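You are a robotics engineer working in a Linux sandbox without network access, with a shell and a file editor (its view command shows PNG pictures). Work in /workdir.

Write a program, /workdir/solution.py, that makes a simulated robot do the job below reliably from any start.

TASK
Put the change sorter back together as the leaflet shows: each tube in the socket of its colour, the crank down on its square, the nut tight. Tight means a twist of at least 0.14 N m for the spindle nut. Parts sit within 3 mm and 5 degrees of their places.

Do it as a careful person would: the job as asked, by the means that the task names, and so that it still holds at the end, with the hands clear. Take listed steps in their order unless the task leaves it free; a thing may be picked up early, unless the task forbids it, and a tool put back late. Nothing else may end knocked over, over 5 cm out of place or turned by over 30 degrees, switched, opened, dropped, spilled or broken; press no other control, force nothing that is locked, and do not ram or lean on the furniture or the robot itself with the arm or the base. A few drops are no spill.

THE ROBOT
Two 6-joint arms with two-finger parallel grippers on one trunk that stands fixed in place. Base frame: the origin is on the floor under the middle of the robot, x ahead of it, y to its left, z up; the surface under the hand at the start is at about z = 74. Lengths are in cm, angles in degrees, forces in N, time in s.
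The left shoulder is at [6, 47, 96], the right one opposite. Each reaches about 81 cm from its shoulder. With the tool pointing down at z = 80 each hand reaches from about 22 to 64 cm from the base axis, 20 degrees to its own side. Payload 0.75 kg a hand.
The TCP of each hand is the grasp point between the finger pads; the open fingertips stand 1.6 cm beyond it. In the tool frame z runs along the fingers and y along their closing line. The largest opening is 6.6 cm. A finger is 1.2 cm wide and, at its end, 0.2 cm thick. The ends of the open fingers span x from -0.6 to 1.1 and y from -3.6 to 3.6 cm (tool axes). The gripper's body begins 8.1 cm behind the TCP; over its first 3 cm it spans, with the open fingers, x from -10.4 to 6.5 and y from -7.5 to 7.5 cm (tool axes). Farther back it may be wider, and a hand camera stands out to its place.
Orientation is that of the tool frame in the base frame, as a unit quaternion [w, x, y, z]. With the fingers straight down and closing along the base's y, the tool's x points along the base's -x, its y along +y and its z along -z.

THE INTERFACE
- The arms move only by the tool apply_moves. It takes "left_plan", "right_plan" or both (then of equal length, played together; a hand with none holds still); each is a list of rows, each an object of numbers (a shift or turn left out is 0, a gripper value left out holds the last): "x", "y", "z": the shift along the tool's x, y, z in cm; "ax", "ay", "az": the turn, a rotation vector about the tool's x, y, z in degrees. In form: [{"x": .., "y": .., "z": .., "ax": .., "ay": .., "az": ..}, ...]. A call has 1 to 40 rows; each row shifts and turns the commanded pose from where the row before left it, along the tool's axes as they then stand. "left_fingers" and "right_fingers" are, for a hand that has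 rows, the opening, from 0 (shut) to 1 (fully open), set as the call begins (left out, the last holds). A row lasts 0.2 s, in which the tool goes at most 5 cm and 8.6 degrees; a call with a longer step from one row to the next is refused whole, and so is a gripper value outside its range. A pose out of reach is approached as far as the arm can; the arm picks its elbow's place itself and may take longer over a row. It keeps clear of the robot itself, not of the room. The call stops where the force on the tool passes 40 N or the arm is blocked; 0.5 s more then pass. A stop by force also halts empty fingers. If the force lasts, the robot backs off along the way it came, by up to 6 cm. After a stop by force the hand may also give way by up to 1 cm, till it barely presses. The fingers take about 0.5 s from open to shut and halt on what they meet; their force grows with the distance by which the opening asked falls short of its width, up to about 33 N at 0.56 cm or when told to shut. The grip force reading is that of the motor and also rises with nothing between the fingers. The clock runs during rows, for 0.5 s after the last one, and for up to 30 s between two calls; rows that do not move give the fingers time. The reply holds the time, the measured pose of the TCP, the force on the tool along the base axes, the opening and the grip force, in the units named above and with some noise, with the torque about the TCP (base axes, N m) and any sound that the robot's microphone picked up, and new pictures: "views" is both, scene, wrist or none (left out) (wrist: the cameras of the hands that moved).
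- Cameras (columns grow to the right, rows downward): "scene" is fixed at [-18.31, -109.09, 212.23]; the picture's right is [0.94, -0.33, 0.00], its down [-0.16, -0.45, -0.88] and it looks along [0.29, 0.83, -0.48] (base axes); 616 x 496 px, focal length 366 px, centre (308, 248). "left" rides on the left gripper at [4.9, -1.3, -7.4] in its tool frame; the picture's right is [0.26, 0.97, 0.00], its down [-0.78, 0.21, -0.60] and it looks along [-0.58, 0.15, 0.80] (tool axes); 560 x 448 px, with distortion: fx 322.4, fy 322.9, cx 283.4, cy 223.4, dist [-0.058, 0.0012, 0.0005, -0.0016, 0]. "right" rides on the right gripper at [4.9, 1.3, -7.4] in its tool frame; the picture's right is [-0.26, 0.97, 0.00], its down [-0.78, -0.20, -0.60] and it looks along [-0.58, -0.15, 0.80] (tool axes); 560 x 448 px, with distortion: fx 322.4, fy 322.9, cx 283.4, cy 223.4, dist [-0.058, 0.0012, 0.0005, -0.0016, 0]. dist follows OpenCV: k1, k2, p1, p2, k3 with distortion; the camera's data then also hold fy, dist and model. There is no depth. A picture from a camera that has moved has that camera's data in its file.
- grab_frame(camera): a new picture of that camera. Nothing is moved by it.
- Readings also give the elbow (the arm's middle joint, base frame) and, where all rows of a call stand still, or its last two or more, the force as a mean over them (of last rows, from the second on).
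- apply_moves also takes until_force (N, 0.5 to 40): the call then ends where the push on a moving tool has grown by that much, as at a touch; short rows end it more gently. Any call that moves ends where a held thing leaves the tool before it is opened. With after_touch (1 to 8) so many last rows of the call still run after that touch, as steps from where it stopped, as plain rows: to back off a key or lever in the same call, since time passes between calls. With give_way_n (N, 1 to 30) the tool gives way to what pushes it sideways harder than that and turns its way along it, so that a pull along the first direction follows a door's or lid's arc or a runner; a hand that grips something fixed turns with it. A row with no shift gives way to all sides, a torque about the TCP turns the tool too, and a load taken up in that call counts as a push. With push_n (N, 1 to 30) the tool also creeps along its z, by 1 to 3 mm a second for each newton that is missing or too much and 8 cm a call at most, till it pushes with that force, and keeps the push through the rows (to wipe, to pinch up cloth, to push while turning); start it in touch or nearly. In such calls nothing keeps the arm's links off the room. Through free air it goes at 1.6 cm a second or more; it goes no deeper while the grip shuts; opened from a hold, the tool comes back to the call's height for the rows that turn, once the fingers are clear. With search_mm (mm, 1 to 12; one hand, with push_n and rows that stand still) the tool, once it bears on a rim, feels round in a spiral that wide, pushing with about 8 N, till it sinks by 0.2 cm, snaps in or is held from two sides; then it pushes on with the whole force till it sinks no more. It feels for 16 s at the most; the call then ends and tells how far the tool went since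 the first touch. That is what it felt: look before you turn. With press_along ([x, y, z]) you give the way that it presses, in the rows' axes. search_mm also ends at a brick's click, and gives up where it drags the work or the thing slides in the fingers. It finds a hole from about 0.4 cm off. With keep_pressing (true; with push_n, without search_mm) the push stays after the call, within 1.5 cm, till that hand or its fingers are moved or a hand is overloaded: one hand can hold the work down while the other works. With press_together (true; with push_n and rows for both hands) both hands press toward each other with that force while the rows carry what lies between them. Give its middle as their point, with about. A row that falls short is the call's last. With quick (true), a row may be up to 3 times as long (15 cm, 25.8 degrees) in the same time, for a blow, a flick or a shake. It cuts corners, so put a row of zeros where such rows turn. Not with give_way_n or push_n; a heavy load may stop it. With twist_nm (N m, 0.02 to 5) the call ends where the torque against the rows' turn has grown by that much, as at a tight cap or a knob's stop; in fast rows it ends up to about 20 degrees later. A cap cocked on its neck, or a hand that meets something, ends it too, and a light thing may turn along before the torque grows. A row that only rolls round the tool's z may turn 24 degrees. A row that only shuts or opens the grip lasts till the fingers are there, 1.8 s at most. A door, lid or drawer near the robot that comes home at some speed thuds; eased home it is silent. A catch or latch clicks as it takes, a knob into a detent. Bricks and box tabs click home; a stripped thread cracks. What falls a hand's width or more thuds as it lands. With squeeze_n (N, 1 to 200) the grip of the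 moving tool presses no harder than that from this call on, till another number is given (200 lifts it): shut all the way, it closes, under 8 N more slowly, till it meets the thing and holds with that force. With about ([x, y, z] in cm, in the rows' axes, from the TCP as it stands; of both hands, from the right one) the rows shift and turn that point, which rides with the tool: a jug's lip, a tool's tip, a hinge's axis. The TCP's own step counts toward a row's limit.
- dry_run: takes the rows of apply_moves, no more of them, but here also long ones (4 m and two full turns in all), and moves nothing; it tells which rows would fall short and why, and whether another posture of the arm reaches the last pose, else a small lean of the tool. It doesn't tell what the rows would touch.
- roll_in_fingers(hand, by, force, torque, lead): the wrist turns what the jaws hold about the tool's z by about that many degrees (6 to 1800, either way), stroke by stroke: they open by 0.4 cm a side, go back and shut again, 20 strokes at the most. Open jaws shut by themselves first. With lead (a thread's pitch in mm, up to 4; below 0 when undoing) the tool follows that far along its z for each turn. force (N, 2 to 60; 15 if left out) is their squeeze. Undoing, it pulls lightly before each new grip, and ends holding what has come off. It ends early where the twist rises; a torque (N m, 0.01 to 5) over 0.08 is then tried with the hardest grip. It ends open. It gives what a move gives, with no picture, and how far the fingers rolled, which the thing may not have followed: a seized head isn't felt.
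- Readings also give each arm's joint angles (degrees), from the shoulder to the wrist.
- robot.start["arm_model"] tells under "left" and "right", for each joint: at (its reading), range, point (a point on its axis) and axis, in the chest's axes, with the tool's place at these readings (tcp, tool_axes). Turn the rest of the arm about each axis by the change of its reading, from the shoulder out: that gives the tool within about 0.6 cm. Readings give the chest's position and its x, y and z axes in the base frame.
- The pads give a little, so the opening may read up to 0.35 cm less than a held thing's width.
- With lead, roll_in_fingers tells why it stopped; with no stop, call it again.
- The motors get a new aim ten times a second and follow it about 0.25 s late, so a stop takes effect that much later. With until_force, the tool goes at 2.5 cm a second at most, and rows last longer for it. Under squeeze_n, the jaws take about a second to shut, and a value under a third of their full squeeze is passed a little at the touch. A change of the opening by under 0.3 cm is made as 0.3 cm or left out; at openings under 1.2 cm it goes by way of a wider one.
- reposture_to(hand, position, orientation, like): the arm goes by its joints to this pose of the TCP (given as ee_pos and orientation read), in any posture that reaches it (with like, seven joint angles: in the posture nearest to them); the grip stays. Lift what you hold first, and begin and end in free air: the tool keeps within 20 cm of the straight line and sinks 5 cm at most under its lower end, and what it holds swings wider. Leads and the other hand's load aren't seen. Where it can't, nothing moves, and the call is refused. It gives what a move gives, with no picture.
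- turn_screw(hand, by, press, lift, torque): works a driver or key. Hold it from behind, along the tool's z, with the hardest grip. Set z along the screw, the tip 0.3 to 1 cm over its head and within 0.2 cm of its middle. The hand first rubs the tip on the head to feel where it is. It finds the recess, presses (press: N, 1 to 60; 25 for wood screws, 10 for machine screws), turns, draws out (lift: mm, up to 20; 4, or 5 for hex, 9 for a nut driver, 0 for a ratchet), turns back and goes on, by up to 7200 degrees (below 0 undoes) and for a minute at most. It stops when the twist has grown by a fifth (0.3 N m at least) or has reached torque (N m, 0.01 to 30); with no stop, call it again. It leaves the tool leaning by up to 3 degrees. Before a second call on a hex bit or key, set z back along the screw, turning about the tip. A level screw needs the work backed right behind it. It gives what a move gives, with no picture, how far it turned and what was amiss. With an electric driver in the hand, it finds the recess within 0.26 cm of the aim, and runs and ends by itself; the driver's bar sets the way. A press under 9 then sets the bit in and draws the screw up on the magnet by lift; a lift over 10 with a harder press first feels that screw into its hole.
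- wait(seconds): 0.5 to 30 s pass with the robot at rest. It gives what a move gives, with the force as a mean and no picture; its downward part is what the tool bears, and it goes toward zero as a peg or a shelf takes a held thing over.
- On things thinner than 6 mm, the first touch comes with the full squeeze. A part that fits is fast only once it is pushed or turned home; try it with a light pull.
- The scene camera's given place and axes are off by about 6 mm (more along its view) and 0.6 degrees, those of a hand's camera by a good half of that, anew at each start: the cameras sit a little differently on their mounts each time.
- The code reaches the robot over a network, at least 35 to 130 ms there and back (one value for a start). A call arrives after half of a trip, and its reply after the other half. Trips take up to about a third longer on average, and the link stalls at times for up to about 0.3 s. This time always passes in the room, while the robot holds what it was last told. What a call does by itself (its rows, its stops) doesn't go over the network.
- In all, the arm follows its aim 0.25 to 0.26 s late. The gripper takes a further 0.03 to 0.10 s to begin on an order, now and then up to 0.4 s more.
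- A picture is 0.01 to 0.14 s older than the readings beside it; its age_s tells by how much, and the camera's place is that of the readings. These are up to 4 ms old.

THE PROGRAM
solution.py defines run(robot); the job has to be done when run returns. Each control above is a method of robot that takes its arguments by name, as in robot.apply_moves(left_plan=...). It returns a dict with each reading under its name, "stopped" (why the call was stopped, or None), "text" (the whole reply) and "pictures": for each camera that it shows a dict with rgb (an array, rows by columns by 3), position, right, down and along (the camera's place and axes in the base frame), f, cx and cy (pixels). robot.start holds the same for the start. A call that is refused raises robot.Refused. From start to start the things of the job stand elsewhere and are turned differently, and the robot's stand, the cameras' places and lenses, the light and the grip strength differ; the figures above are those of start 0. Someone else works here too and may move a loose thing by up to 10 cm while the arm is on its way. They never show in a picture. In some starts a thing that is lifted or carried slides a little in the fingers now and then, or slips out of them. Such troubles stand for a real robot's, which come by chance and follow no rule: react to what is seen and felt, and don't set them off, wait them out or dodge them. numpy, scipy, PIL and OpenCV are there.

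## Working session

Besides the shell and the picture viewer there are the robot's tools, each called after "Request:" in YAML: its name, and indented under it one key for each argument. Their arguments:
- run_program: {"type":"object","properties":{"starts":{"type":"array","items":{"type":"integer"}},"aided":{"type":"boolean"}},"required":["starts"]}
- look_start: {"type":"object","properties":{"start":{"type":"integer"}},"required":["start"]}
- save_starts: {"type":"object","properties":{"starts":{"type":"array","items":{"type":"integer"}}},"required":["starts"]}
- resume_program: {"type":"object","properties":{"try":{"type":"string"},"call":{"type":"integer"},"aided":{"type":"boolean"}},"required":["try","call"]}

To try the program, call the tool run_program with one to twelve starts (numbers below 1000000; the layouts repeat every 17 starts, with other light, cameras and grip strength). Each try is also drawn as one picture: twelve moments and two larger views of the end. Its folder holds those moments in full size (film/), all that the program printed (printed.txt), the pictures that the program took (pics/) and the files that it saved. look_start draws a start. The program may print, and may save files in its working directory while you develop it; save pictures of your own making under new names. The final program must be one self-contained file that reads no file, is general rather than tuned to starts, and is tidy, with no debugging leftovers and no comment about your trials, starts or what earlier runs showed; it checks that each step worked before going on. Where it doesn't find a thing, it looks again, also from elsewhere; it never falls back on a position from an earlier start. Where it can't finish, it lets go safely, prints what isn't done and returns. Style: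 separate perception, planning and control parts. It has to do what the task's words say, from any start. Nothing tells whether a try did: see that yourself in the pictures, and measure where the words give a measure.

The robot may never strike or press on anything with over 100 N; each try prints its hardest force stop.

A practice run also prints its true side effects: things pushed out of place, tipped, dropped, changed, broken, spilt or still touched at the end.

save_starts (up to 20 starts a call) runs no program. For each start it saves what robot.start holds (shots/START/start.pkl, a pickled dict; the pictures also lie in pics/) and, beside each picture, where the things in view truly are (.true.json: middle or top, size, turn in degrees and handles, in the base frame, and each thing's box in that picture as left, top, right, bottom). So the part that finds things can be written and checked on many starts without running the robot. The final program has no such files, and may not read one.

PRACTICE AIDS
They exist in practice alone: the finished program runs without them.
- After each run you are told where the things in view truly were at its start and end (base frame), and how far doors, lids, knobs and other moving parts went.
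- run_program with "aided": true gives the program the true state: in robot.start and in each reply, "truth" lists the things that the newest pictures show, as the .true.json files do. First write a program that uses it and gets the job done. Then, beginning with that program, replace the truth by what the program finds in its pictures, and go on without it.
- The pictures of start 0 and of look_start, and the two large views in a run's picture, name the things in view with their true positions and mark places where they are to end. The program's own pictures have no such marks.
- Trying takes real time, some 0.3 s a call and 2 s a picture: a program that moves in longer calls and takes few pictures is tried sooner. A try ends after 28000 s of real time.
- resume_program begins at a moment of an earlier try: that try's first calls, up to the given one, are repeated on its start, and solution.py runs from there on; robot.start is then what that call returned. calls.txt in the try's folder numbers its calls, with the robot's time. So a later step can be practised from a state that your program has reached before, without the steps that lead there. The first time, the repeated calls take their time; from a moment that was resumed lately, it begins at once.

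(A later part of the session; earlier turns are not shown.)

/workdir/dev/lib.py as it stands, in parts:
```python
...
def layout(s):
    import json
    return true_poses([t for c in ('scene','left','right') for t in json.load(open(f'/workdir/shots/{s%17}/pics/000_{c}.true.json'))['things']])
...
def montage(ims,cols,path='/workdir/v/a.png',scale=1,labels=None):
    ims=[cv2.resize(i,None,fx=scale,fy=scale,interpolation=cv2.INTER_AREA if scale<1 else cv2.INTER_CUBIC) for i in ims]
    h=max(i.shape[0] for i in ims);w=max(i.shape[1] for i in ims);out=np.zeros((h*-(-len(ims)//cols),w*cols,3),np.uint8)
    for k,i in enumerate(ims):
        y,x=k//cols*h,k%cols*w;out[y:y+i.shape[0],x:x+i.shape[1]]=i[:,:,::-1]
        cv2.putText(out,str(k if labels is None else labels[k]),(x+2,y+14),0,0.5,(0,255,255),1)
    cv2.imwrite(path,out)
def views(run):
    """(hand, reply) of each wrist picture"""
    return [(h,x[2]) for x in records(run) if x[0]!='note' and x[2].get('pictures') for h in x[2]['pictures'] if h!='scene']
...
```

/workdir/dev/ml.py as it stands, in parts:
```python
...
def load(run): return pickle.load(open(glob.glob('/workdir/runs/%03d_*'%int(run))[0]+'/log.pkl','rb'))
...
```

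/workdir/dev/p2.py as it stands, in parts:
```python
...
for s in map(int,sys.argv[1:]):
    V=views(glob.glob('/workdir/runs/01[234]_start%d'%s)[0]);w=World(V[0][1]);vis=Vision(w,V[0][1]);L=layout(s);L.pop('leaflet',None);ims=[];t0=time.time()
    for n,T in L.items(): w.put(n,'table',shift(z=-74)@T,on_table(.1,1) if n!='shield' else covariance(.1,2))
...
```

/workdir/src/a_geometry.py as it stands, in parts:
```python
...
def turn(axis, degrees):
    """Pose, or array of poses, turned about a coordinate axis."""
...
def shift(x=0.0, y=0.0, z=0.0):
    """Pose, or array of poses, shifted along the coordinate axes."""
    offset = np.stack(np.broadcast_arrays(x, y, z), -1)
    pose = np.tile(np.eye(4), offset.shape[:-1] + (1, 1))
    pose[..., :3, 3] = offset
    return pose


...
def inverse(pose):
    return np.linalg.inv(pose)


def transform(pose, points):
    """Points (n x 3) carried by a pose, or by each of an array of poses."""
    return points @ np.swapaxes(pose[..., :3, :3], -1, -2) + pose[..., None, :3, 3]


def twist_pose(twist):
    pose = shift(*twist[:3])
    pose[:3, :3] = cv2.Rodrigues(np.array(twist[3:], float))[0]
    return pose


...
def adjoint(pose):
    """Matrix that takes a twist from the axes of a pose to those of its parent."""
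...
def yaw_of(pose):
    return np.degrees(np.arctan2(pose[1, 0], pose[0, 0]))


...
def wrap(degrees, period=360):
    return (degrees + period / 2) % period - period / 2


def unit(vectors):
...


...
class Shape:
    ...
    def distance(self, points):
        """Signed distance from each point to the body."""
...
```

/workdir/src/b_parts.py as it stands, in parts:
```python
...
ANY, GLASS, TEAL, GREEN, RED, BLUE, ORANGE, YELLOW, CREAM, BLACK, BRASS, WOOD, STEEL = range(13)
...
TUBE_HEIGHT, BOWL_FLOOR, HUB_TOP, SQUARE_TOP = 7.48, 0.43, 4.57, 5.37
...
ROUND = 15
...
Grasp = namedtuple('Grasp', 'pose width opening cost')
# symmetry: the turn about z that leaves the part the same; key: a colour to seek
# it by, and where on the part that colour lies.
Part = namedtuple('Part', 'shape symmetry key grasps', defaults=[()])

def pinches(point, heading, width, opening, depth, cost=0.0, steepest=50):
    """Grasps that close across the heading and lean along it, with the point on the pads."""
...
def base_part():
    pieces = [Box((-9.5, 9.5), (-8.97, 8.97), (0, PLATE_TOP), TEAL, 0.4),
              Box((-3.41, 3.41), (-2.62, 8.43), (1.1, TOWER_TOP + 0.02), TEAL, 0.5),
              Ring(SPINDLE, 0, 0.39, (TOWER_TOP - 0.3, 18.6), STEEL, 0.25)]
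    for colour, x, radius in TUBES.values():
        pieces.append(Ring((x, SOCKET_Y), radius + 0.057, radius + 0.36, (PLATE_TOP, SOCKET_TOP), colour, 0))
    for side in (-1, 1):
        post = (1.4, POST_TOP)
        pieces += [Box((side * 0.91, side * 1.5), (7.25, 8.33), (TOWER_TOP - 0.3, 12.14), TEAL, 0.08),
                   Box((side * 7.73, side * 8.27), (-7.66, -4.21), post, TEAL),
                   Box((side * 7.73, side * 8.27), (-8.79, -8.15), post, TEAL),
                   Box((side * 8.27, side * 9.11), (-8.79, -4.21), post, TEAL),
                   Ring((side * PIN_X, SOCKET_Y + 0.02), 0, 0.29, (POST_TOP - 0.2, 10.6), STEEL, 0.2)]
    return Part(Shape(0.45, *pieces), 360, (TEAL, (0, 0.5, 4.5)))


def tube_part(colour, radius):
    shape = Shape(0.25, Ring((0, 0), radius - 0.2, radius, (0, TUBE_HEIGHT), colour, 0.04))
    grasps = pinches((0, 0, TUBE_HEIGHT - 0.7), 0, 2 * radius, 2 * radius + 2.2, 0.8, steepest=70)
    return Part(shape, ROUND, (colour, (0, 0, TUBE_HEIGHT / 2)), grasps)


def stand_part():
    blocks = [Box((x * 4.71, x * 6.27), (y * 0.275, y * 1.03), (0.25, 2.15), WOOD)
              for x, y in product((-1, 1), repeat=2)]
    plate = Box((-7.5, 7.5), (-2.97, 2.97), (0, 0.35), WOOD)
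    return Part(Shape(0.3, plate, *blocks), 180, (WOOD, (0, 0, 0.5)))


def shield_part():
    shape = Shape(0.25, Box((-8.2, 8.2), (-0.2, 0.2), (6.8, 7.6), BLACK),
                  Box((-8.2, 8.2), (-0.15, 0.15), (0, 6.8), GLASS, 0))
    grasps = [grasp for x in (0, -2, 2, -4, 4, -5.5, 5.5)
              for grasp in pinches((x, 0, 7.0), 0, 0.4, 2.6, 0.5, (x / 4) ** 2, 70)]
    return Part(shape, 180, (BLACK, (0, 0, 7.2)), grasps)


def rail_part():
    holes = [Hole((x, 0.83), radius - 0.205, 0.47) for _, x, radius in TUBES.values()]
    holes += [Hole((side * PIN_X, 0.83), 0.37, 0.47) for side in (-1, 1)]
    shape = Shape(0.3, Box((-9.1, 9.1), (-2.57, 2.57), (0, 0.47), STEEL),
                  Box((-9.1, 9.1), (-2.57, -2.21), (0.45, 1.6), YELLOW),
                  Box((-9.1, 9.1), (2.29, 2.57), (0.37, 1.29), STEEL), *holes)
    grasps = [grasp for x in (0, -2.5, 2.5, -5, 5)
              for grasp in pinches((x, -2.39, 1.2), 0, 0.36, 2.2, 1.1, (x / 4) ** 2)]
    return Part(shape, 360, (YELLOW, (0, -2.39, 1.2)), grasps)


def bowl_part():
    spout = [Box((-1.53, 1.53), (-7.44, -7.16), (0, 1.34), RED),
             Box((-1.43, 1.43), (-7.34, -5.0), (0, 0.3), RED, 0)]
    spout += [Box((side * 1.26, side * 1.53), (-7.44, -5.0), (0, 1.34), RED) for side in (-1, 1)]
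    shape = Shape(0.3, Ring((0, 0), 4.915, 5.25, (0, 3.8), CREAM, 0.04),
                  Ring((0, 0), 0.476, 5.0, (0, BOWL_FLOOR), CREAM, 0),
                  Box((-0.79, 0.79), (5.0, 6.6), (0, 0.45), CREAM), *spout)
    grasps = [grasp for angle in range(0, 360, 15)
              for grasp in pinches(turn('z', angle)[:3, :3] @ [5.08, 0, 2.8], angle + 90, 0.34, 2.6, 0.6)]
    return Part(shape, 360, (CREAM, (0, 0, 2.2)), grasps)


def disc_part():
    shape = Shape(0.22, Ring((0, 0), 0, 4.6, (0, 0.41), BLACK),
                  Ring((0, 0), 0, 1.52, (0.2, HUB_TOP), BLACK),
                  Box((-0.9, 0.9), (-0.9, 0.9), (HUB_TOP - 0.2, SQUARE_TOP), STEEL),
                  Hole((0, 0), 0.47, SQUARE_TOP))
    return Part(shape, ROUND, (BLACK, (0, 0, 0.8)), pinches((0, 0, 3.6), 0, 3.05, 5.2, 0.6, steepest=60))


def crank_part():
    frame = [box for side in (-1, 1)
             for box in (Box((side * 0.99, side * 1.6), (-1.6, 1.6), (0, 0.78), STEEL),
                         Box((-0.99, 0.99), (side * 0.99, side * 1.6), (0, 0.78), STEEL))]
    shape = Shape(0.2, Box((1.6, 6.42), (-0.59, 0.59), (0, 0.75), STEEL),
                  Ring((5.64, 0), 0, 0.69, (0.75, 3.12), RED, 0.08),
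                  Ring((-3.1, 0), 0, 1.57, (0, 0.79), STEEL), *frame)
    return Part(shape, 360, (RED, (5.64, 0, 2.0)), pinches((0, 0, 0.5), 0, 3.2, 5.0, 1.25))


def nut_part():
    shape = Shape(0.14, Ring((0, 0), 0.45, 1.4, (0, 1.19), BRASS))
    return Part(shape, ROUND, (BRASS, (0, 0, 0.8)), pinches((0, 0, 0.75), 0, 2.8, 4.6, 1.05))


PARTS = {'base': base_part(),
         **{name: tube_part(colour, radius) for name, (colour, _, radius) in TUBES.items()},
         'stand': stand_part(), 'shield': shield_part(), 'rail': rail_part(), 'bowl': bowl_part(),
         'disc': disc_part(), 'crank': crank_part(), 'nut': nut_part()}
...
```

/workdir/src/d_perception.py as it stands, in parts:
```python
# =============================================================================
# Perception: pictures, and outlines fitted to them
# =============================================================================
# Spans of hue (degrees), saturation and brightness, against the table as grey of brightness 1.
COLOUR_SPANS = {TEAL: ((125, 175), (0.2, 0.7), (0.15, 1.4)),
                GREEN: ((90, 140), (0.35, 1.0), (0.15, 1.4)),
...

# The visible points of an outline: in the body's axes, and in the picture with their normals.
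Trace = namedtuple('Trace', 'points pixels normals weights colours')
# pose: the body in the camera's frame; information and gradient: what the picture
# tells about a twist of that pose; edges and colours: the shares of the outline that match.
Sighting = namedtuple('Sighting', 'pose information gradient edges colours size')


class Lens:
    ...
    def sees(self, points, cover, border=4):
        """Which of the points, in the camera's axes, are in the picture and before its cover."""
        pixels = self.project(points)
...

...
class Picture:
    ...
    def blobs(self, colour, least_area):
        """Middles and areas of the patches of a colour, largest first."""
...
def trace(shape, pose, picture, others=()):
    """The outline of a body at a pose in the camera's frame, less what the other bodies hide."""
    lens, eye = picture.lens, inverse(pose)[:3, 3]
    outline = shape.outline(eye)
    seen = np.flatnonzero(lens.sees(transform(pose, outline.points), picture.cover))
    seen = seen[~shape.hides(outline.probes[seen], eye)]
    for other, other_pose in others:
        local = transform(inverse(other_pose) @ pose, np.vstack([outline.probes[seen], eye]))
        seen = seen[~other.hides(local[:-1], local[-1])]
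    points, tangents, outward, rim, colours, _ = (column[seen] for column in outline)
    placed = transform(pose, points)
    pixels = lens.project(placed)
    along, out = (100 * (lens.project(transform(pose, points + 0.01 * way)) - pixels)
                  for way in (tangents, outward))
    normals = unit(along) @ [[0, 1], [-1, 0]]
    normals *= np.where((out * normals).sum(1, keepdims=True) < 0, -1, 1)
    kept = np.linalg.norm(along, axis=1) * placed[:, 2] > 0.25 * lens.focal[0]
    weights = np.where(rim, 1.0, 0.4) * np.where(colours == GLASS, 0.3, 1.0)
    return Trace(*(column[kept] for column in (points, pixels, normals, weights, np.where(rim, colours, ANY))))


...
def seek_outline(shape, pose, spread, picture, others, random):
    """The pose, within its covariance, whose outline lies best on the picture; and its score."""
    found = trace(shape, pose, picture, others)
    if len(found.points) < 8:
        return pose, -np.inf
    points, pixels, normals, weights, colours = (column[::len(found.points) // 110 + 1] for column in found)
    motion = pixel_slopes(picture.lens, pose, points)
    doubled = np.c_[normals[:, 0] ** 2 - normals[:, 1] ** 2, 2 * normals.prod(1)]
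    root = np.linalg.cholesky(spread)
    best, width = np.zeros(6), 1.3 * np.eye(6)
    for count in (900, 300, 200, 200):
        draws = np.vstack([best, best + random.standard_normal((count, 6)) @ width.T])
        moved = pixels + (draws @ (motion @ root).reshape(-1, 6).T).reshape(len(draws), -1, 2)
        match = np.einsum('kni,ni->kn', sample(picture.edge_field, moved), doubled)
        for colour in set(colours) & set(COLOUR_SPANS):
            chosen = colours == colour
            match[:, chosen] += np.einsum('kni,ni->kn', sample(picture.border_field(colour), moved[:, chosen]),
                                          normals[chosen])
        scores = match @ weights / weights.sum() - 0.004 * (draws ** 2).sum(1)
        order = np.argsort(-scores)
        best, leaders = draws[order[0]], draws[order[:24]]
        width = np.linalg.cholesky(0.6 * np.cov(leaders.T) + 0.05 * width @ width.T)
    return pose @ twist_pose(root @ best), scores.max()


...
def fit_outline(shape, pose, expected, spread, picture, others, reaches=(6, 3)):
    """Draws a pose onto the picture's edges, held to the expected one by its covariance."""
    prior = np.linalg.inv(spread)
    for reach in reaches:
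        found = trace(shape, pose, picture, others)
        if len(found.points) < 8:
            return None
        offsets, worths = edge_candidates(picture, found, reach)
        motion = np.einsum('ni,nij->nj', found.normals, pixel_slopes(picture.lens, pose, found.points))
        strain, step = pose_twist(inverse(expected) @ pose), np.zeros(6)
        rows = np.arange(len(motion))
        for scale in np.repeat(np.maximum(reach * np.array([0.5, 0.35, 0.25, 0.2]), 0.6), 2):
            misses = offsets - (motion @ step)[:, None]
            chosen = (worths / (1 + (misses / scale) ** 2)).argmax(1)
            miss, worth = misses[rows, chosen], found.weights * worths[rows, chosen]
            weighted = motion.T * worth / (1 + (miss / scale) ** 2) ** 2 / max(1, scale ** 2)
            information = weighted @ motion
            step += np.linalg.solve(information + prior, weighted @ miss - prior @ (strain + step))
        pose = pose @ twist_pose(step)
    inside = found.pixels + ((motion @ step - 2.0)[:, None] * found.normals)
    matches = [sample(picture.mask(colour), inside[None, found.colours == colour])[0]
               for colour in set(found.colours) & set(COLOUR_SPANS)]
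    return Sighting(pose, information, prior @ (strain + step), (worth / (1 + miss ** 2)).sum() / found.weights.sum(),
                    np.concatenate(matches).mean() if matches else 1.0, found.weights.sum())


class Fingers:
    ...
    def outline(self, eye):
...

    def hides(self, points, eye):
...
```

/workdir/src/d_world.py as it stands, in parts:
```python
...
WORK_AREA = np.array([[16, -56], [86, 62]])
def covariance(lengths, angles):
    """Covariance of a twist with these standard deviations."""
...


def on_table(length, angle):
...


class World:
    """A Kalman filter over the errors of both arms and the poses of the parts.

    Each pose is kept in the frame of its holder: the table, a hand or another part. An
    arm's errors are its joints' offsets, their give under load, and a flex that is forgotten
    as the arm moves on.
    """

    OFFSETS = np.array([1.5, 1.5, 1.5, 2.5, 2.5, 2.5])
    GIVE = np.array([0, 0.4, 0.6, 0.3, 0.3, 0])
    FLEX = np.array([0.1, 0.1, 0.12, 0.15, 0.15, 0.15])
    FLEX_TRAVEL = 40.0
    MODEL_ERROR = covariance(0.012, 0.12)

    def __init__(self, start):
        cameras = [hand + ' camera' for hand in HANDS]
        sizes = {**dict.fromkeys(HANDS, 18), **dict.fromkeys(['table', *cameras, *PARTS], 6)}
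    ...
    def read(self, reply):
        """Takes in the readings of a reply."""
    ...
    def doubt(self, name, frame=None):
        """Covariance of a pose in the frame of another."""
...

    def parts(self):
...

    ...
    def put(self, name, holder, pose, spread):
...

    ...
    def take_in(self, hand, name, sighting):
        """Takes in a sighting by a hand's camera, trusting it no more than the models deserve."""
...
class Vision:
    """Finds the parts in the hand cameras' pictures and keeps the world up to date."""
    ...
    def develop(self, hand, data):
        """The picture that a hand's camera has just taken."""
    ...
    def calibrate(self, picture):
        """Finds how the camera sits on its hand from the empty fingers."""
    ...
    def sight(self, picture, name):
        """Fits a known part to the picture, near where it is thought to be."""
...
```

```bash
cd /workdir && python3 - <<'E'
p='/workdir/src/d_perception.py';s=open(p).read()
a=s.index("COLOUR_SPANS = ");b=s.index("# The visible points")
s=s[:a]+'''COLOUR_SPANS = {TEAL: ((141, 178), (0.11, 0.5), (0.15, 1.2)),
                GREEN: ((105, 142), (0.13, 1.0), (0.15, 1.4)),
                RED: ((-12, 11), (0.27, 1.0), (0.2, 2.2)),
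                BLUE: ((210, 236), (0.2, 1.0), (0.25, 1.6)),
                ORANGE: ((14, 27), (0.4, 1.0), (0.25, 2.2)),
                YELLOW: ((44, 58), (0.28, 1.0), (0.5, 2.4)),
                CREAM: ((35, 55), (0.1, 0.32), (0.5, 1.8)),
                BLACK: ((-60, 300), (0.0, 0.3), (0.0, 0.58)),
                BRASS: ((34, 56), (0.38, 1.0), (0.3, 2.4)),
                WOOD: ((26, 35), (0.27, 0.62), (0.5, 1.8))}

'''+s[b:]
s=s.replace('''# The visible points of an outline: in the body's axes, and in the picture with their normals.
Trace = namedtuple('Trace', 'points pixels normals weights colours')
# pose: the body in the camera's frame; information and gradient: what the picture
# tells about a twist of that pose; edges and colours: the shares of the outline that match.
Sighting = namedtuple('Sighting', 'pose information gradient edges colours size')
''','''# The visible points of an outline: in the body's axes, and in the picture with their normals.
Trace = namedtuple('Trace', 'points pixels normals weights colours shown')
# pose: the body in the camera's frame; information and gradient: what the picture tells about
# a twist of it; shown: the share of the outline in view; edges, colours: the shares that match.
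Sighting = namedtuple('Sighting', 'pose information gradient shown edges colours')
''')
s=s.replace('''    seen = np.flatnonzero(lens.sees(transform(pose, outline.points), picture.cover))
    seen = seen[~shape.hides(outline.probes[seen], eye)]
''','''    seen = np.flatnonzero(~shape.hides(outline.probes, eye))
    whole = len(seen)
    seen = seen[lens.sees(transform(pose, outline.points[seen]), picture.cover)]
''')
s=s.replace('''    return Trace(*(column[kept] for column in (points, pixels, normals, weights, np.where(rim, colours, ANY))))
''','''    columns = points, pixels, normals, weights, np.where(rim, colours, ANY)
    return Trace(*(column[kept] for column in columns), len(seen) / max(whole, 1))
''')
s=s.replace("110 + 1] for column in found)","110 + 1] for column in found[:5])")
s=s.replace('''    return Sighting(pose, information, prior @ (strain + step), (worth / (1 + miss ** 2)).sum() / found.weights.sum(),
                    np.concatenate(matches).mean() if matches else 1.0, found.weights.sum())
''','''    return Sighting(pose, information, prior @ (strain + step), found.shown,
                    (worth / (1 + miss ** 2)).sum() / found.weights.sum(),
                    np.concatenate(matches).mean() if matches else 0.0)
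''')
open(p,'w').write(s)
p='/workdir/src/d_world.py';s=open(p).read()
s=s.replace("[1.5, 1.5, 1.5, 2.5, 2.5, 2.5]","[1.3, 1.2, 1.1, 2.7, 2.2, 3.2]")
s+='''
    def seeds(self, picture, name):
        """Places over the table, not yet taken, at which the picture shows a part's key colour."""
        world, (colour, key) = self.world, PARTS[name].key
        camera = world.pose(picture.hand + ' camera', 'table')
        middles, areas = picture.blobs(colour, 25)
        if not len(areas):
            return []
        rays = picture.lens.rays(middles) @ camera[:3, :3].T
        depths = (key[2] - camera[2, 3]) / np.minimum(rays[:, 2], -1e-3)
        places = camera[:3, 3] + depths[:, None] * rays
        shares = areas * (depths / picture.lens.focal[0]) ** 2 / PARTS[name].patch
        usable = ((depths < 70) & (shares > 0.15) & (shares < 3.5)
                  & ((places[:, :2] > WORK_AREA[0]) & (places[:, :2] < WORK_AREA[1])).all(1))
        for other in world.parts():
            if other != name:
                usable &= PARTS[other].shape.distance(transform(world.pose('table', other), places)) > 0.7
        return places[usable][:4]

    def discover(self, picture, name):
        """The best sighting of a part standing anywhere on the table, and its pose there."""
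        part, camera = PARTS[name], picture.hand + ' camera'
        table = self.world.pose('table', camera)
        eye, slack = inverse(table)[:3, 3], 0.3 + 0.25 * part.shape.radius
        guesses = []
        for place, yaw in product(self.seeds(picture, name), range(0, part.symmetry, 20)):
            guess = shift(*place) @ turn('z', yaw) @ shift(*-np.array(part.key[1]))
            carry, ray = adjoint(inverse(guess)), unit(place - eye) @ guess[:3, :3]
            free = carry @ self.world.doubt('table', camera) @ carry.T + on_table(30, 9)
            pinned = np.pad(np.eye(3) - np.outer(ray, ray), (0, 3)) / slack ** 2
            spread = np.linalg.inv(np.linalg.inv(free) + pinned)
            others = self.others(picture, name, table @ guess)
            guesses.append((*seek_outline(part.shape, table @ guess, spread, picture, others, self.random),
                            spread, others))
        sightings = []
        for pose, _, spread, others in sorted(guesses, key=lambda guess: -guess[1])[:3]:
            pose, _ = seek_outline(part.shape, pose, spread / 3, picture, others, self.random)
            sightings.append(fit_outline(part.shape, pose, pose, spread, picture, others))
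        return max(filter(None, sightings), key=lambda seen: seen.edges * seen.colours * seen.shown ** 0.3, default=None)
'''
open(p,'w').write(s)
p='/workdir/src/b_parts.py';s=open(p).read()
s=s.replace("""# symmetry: the turn about z that leaves the part the same; key: a colour to seek
# it by, and where on the part that colour lies.
Part = namedtuple('Part', 'shape symmetry key grasps', defaults=[()])""","""# symmetry: the turn about z that leaves the part the same; key: a colour to seek it by,
# and where on the part that colour lies; patch: about how much of it shows, in square cm.
Part = namedtuple('Part', 'shape symmetry key patch grasps', defaults=[()])""")
s=s.replace("(TEAL, (0, 0.5, 4.5)))","(TEAL, (0, 0.5, 4.5)), 380)")
s=s.replace("(colour, (0, 0, TUBE_HEIGHT / 2)), grasps)","(colour, (0, 0, TUBE_HEIGHT / 2)), 14, grasps)")
s=s.replace("(WOOD, (0, 0, 0.5)))","(WOOD, (0, 0, 0.5)), 70)")
s=s.replace("(BLACK, (0, 0, 7.2)), grasps)","(BLACK, (0, 0, 7.2)), 11, grasps)")
s=s.replace("(YELLOW, (0, -2.39, 1.2)), grasps)","(YELLOW, (0, -2.39, 1.2)), 14, grasps)")
s=s.replace("(CREAM, (0, 0, 2.2)), grasps)","(CREAM, (0, 0, 2.2)), 95, grasps)")
s=s.replace("    return Part(shape, ROUND, (BLACK, (0, 0, 0.8)), pinches((0, 0, 3.6), 0, 3.05, 5.2, 0.6, steepest=60))",
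"""    grasps = [grasp for heading in range(0, 90, ROUND)
              for grasp in pinches((0, 0, 3.6), heading, 3.05, 5.2, 0.6, steepest=60)]
    return Part(shape, 90, (BLACK, (0, 0, 0.8)), 60, grasps)""")
s=s.replace("(RED, (5.64, 0, 2.0)), pinches","(RED, (5.64, 0, 2.0)), 3, pinches")
s=s.replace("(BRASS, (0, 0, 0.8)), pinches","(BRASS, (0, 0, 0.8)), 7, pinches")
open(p,'w').write(s)
E
cat > dev/p3.py <<'E'
from lib import *
# single-picture detection against the truth
out=[]
for s in map(int,sys.argv[2:]):
    V=views(glob.glob('/workdir/runs/01[234]_start%d'%s)[0]);w=World(V[0][1]);vis=Vision(w,V[0][1]);L=layout(s);L.pop('leaflet',None);t0=time.time()
    w2=World(V[0][1]);vis2=Vision(w2,V[0][1])
    for n,T in L.items(): w.put(n,'table',shift(z=-74)@T,on_table(.1,1) if n!='shield' else covariance(.1,2))
    for k,(h,r) in enumerate(V[2:]+V[:2]):
        w.read(r);p=vis.develop(h,r['pictures'][h]);f=vis.calibrate(p)
        for n in sorted(L,key=lambda n:n not in('base','stand','rail','bowl','disc')):
            g=vis.sight(p,n)
            if g and g.shown>.3 and g.edges>.45: w.take_in(h,n,g)
        w2.read(r);p2=vis2.develop(h,r['pictures'][h]);vis2.calibrate(p2)
        for n in L:
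            if n=='shield': continue
            T=w.pose(n,h+' camera');sh=trace(PARTS[n].shape,T,p,vis.others(p,n,T)).shown;g=vis2.discover(p2,n)
            if g is None: out.append((s,k,n,sh,-1,0,0,0,0,0));continue
            D=inverse(T)@g.pose;d=np.linalg.norm(np.cross(unit(T[:3,3]),g.pose[:3,3]));a=abs(wrap(yaw_of(D),PARTS[n].symmetry))
            out.append((s,k,n,sh,int(d<1.5 and a<12),g.shown,g.edges,g.colours,d,a))
    print(s,'%.1fs'%(time.time()-t0),end=' ')
pickle.dump(out,open(sys.argv[1],'wb'))
E
cat > dev/p3r.py <<'E'
from lib import *
O=pickle.load(open('/tmp/a.pkl','rb'))+pickle.load(open('/tmp/b.pkl','rb'))
for n in PARTS:
    A=np.array([(o[0],o[1])+o[3:] for o in O if o[2]==n])
    if not len(A): continue
    v=A[A[:,2]>.6];T=A[(A[:,3]==1)&(A[:,4]>.5)];F=A[(A[:,3]==0)&(A[:,4]>.5)]
    print(n,'visible',len(v),'hit',(v[:,3]==1).sum(),'none',(v[:,3]==-1).sum(),'| true edges',np.percentile(T[:,5],[3,20,50]),'col',np.percentile(T[:,6],[3,20,50]))
    for f in F[np.argsort(-F[:,5]*F[:,6])][:3]: print('    false',f)
E
(python3 dev/p3.py /tmp/a.pkl $(seq 17 25) & python3 dev/p3.py /tmp/b.pkl $(seq 26 34); wait); echo; python3 dev/p3r.py
```

```text
26 15.8s 27 18.1s 28 16.7s 29 17.1s 30 16.1s 31 17.1s 32 17.7s 33 15.2s 34 14.5s 17 24.0s 18 23.0s 19 18.4s 20 17.5s 21 16.6s 22 18.7s 23 16.1s 24 17.5s 25 17.2s 
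base visible 95 hit 95 none 0 | true edges [0.53 0.59 0.63] col [0.7  0.87 0.93]
quarter tube visible 83 hit 80 none 2 | true edges [0.55 0.62 0.7 ] col [0.85 0.98 1.  ]
    false [19.   11.    1.    0.    1.    0.67  0.9  10.61  0.5 ]
    false [33.    4.    0.    0.    1.    0.58  0.99 12.11  6.21]
    false [22.    9.    0.    0.    1.    0.66  0.74 28.84  7.  ]
dime tube visible 94 hit 84 none 2 | true edges [0.49 0.65 0.78] col [0.76 0.95 1.  ]
    false [33.    0.    1.    0.    1.    0.64  0.98 10.78  1.66]
    false [27.    0.    0.7   0.    0.57  0.74  0.83  1.66  5.53]
    false [29.    0.    0.    0.    1.    0.65  0.94 23.12  2.27]
nickel tube visible 76 hit 74 none 0 | true edges [0.52 0.66 0.77] col [0.82 0.95 1.  ]
    false [19.   11.    0.    0.    1.    0.63  1.   20.89  2.66]
    false [21.    1.    1.    0.    1.    0.62  1.   22.13  2.72]
    false [34.    0.    1.    0.    1.    0.62  0.96 15.31  2.42]
penny tube visible 90 hit 83 none 1 | true edges [0.49 0.64 0.79] col [0.86 0.99 1.  ]
    false [33.    0.    1.    0.    1.    0.71  1.   11.46  4.58]
    false [29.    3.    1.    0.    0.85  0.73  0.95 15.03  0.78]
    false [32.    4.    0.28  0.    1.    0.69  1.   21.4   6.19]
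stand visible 99 hit 93 none 6 | true edges [0.44 0.5  0.57] col [0.65 0.86 0.94]
    false [24.    1.    0.53  0.    0.6   0.61  0.99  1.72  2.28]
rail visible 101 hit 91 none 5 | true edges [0.49 0.6  0.72] col [0.69 0.97 1.  ]
    false [18.   17.    0.81  0.    0.68  0.65  1.    3.83  0.18]
    false [ 18.    15.     0.46   0.     0.69   0.5    1.     4.06 178.59]
    false [ 22.     7.     0.46   0.     0.75   0.49   0.98   4.74 179.41]
bowl visible 117 hit 111 none 0 | true edges [0.59 0.65 0.76] col [0.77 0.95 0.97]
    false [26.    7.    0.93  0.    0.7   0.91  0.99  0.01 80.77]
    false [ 29.     9.     0.75   0.     0.53   0.89   0.99   0.03 102.64]
    false [23.    8.    0.83  0.    0.62  0.85  0.93  0.05 84.63]
disc visible 96 hit 87 none 0 | true edges [0.69 0.72 0.75] col [0.87 0.94 0.97]
    false [17.   14.    0.63  0.    0.63  0.88  1.    0.07 44.36]
    false [17.   16.    0.58  0.    0.57  0.77  0.99  0.11 14.05]
    false [17.   13.    1.    0.    1.    0.75  1.    0.02 27.1 ]
crank visible 92 hit 55 none 0 | true edges [0.52 0.63 0.71] col [0.98 1.   1.  ]
    false [18.    4.    0.    0.    1.    0.46  0.91 27.22 94.76]
    false [ 18.     0.     0.     0.     1.     0.48   0.87  29.44 152.58]
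    false [ 18.    13.     0.     0.     0.55   0.42   0.98  61.19 158.19]
nut visible 117 hit 117 none 0 | true edges [0.68 0.75 0.8 ] col [0.78 1.   1.  ]
    false [18.   14.    0.    0.    1.    0.67  0.85 55.94  4.52]
    false [34.    9.    0.    0.    1.    0.55  0.54 48.63  5.36]
    false [31.    9.    0.    0.    0.82  0.52  0.56 52.56  3.83]
```

```bash
cd /workdir && python3 - <<'E'
p='/workdir/src/d_world.py';s=open(p).read()
s=s.replace('''                usable &= PARTS[other].shape.distance(transform(world.pose('table', other), places)) > 0.7
''','''                local, shape = transform(world.pose('table', other), places), PARTS[other].shape
                usable &= ((local < shape.low - 0.3) | (local > shape.high + 0.3))[:, :2].any(1)
''')
s=s.replace('''            guess = shift(*place) @ turn('z', yaw) @ shift(*-np.array(part.key[1]))
            carry, ray = adjoint(inverse(guess)), unit(place - eye) @ guess[:3, :3]
            free = carry @ self.world.doubt('table', camera) @ carry.T + on_table(30, 9)
            pinned = np.pad(np.eye(3) - np.outer(ray, ray), (0, 3)) / slack ** 2
            spread = np.linalg.inv(np.linalg.inv(free) + pinned)
''','''            guess = shift(*place) @ turn('z', yaw) @ from_key
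            carry, ray = adjoint(inverse(guess)), unit(place - eye) @ guess[:3, :3]
            free = carry @ self.world.doubt('table', camera) @ carry.T + on_table(30, 9)
            across = (np.eye(3) - np.outer(ray, ray)) @ adjoint(from_key)[:3] / slack
            spread = np.linalg.inv(np.linalg.inv(free) + across.T @ across)
''')
s=s.replace('''        eye, slack = inverse(table)[:3, 3], 0.3 + 0.25 * part.shape.radius
''','''        eye, from_key, slack = inverse(table)[:3, 3], inverse(shift(*part.key[1])), part.key[2]
''')
s=s.replace("world, (colour, key) = self.world","world, (colour, key, _) = self.world")
open(p,'w').write(s)
p='/workdir/src/d_perception.py';s=open(p).read()
s=s.replace("return pose @ twist_pose(root @ best), scores.max()","return pose @ twist_pose(root @ best), scores.max() * found.shown ** 0.5")
open(p,'w').write(s)
p='/workdir/src/b_parts.py';s=open(p).read()
s=s.replace("""# symmetry: the turn about z that leaves the part the same; key: a colour to seek it by,
# and where on the part that colour lies; patch: about how much of it shows, in square cm.""","""# symmetry: the turn about z that leaves the part the same; key: a colour to seek it by, and
# where on the part, give or take, its middle lies; patch: how much of it shows, in square cm.""")
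s=s.replace("(TEAL, (0, 0.5, 4.5))","(TEAL, (0, 0.5, 4.5), 3.5)").replace("(colour, (0, 0, TUBE_HEIGHT / 2))","(colour, (0, 0, TUBE_HEIGHT / 2), 0.8)")
s=s.replace("(WOOD, (0, 0, 0.5))","(WOOD, (0, 0, 0.5), 1.5)").replace("(BLACK, (0, 0, 7.2))","(BLACK, (0, 0, 7.2), 1.5)").replace("(YELLOW, (0, -2.39, 1.2))","(YELLOW, (0, -2.39, 1.2), 1.5)")
s=s.replace("(CREAM, (0, 0, 2.2))","(CREAM, (0, 0, 2.2), 1.2)").replace("(BLACK, (0, 0, 0.8))","(BLACK, (0, 0, 0.8), 1.2)").replace("(RED, (5.64, 0, 2.0))","(RED, (5.64, 0, 2.0), 0.4)").replace("(BRASS, (0, 0, 0.8))","(BRASS, (0, 0, 0.8), 0.4)")
open(p,'w').write(s)
p='/workdir/dev/p3.py';s=open(p).read()
s=s.replace("            if g is None:","""            if n=='base' and g and g.shown>.5 and 'base' not in w2.poses:
                w2.put(n,'table',w2.pose(h+' camera','table')@g.pose,on_table(30,60));w2.take_in(h,n,g)
            elif n=='base' and g and g.shown>.5: w2.take_in(h,n,g)
            if 'base' not in w2.poses: continue
            if g is None:""")
open(p,'w').write(s)
E
sed -i 's/v=A\[A\[:,2\]>.6\];T=A\[(A\[:,3\]==1)&(A\[:,4\]>.5)\];F=A\[(A\[:,3\]==0)&(A\[:,4\]>.5)\]/v=A[A[:,2]>.8];T=A[(A[:,3]==1)\&(A[:,4]>.8)];F=A[(A[:,3]==0)\&(A[:,4]>.8)]/' dev/p3r.py
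(python3 dev/p3.py /tmp/a.pkl $(seq 17 25) & python3 dev/p3.py /tmp/b.pkl $(seq 26 34); wait) >/dev/null; python3 dev/p3r.py
python3 - <<'E'
import json,glob
for s in range(17):
    for f in glob.glob(f'/workdir/shots/{s}/pics/*.true.json'):
        t=[t for t in json.load(open(f))['things'] if t['name']=='leaflet']
        if t: print(s,{k:t[0][k] for k in t[0] if k not in('name','box')});break
E
```

```text
base visible 36 hit 34 none 1 | true edges [0.4  0.56 0.62] col [0.68 0.83 0.9 ]
    false [18.    1.    0.97  0.    1.    0.4   0.8   0.3  12.32]
    false [18.    6.    0.8   0.    1.    0.28  0.7   2.85  6.25]
quarter tube visible 74 hit 69 none 4 | true edges [0.43 0.5  0.57] col [0.62 0.83 0.97]
    false [26.    9.    0.05  0.    1.    0.59  0.38 20.02  2.01]
    false [21.    5.    0.07  0.    1.    0.42  0.27 10.12  6.27]
    false [18.   11.    0.44  0.    1.    0.26  0.42 35.55  2.02]
dime tube visible 80 hit 76 none 3 | true edges [0.41 0.47 0.61] col [0.66 0.79 0.94]
    false [18.   17.    1.    0.    1.    0.38  0.54  3.09  5.5 ]
    false [18.   10.    0.    0.    1.    0.39  0.4  28.47  6.18]
    false [26.    7.    0.    0.    1.    0.37  0.35 18.94  6.78]
nickel tube visible 63 hit 59 none 3 | true edges [0.43 0.51 0.58] col [0.65 0.83 0.92]
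    false [18.   17.    1.    0.    1.    0.35  0.63  3.1   5.33]
    false [18.   10.    0.    0.    1.    0.39  0.44 22.9   6.03]
    false [18.   11.    0.    0.    1.    0.37  0.43 22.61  1.78]
penny tube visible 81 hit 75 none 3 | true edges [0.43 0.49 0.61] col [0.7  0.86 0.99]
    false [26.    5.    0.    0.    0.85  0.62  0.78 26.18  0.71]
    false [26.    6.    0.    0.    1.    0.52  0.81 27.25  4.92]
    false [31.    6.    0.    0.    0.85  0.55  0.75 30.73  1.41]
stand visible 79 hit 72 none 7 | true edges [0.37 0.46 0.53] col [0.72 0.84 0.93]
rail visible 76 hit 68 none 2 | true edges [0.42 0.52 0.67] col [0.86 0.95 1.  ]
    false [ 33.     1.     1.     0.     0.99   0.45   0.97   4.36 179.9 ]
    false [ 31.     2.     1.     0.     0.98   0.4    1.     4.67 179.85]
    false [ 25.     3.     1.     0.     1.     0.38   0.93   4.5  178.92]
bowl visible 95 hit 84 none 3 | true edges [0.38 0.54 0.67] col [0.7  0.91 0.97]
    false [17.    1.    0.91  0.    1.    0.59  0.88  0.22 69.09]
    false [22.    9.    0.99  0.    0.84  0.44  0.88  0.94 25.58]
    false [18.   10.    1.    0.    1.    0.29  0.96  1.47 16.57]
disc visible 82 hit 59 none 1 | true edges [0.5  0.7  0.74] col [0.66 0.93 0.96]
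    false [17.   13.    1.    0.    1.    0.75  1.    0.02 27.65]
    false [17.   12.    1.    0.    1.    0.74  1.    0.01 28.64]
    false [17.   11.    1.    0.    1.    0.74  1.    0.05 29.59]
crank visible 77 hit 70 none 3 | true edges [0.44 0.53 0.62] col [0.62 0.87 1.  ]
    false [26.    7.    0.79  0.    0.97  0.47  0.97 41.1  33.2 ]
    false [18.    9.    1.    0.    1.    0.43  1.    2.44  3.56]
    false [ 20.     8.     0.     0.     1.     0.42   0.93  55.47 139.93]
nut visible 112 hit 108 none 3 | true edges [0.51 0.62 0.75] col [0.7  0.99 1.  ]
    false [34.    9.    0.    0.    1.    0.54  0.55 49.01  4.44]
    false [19.    6.    0.    0.    1.    0.62  0.42 24.02  3.65]
    false [26.    7.    0.18  0.    1.    0.39  0.54 12.22  4.61]
0 {'centre': [77.1, -4.8, 87.3], 'size': [42.0, 19.3, 26.5], 'yaw': -94.0, 'tilt': 0, 'foot_top_z': [74.0, 100.5]}
```

```bash
cd /workdir && python3 - <<'E'
import sys;sys.path.insert(0,'dev')
from lib import *
ims=[]
for s in range(17):
    d=pickle.load(open(f'shots/{s}/start.pkl','rb'));p=d['pictures']['scene'];R=np.c_[p['right'],p['down'],p['along']];X=(np.array([58,0,80])-p['position'])@R
    u=(X[:2]/X[2]*p['f']+[p['cx'],p['cy']]).astype(int);im=np.pad(p['rgb'],((120,120),(120,120),(0,0)));ims.append(im[u[1]+20:u[1]+220,u[0]+10:u[0]+230])
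    if s<3: print(p['position'],p['along'])
montage(ims,6,scale=1.3)
E
```

```text
[ -18.31 -109.09  212.23] [ 0.29  0.83 -0.48]
[-53.37 -81.08 179.03] [ 0.57  0.71 -0.41]
[-93.23 -89.15 229.7 ] [ 0.54  0.69 -0.47]
```

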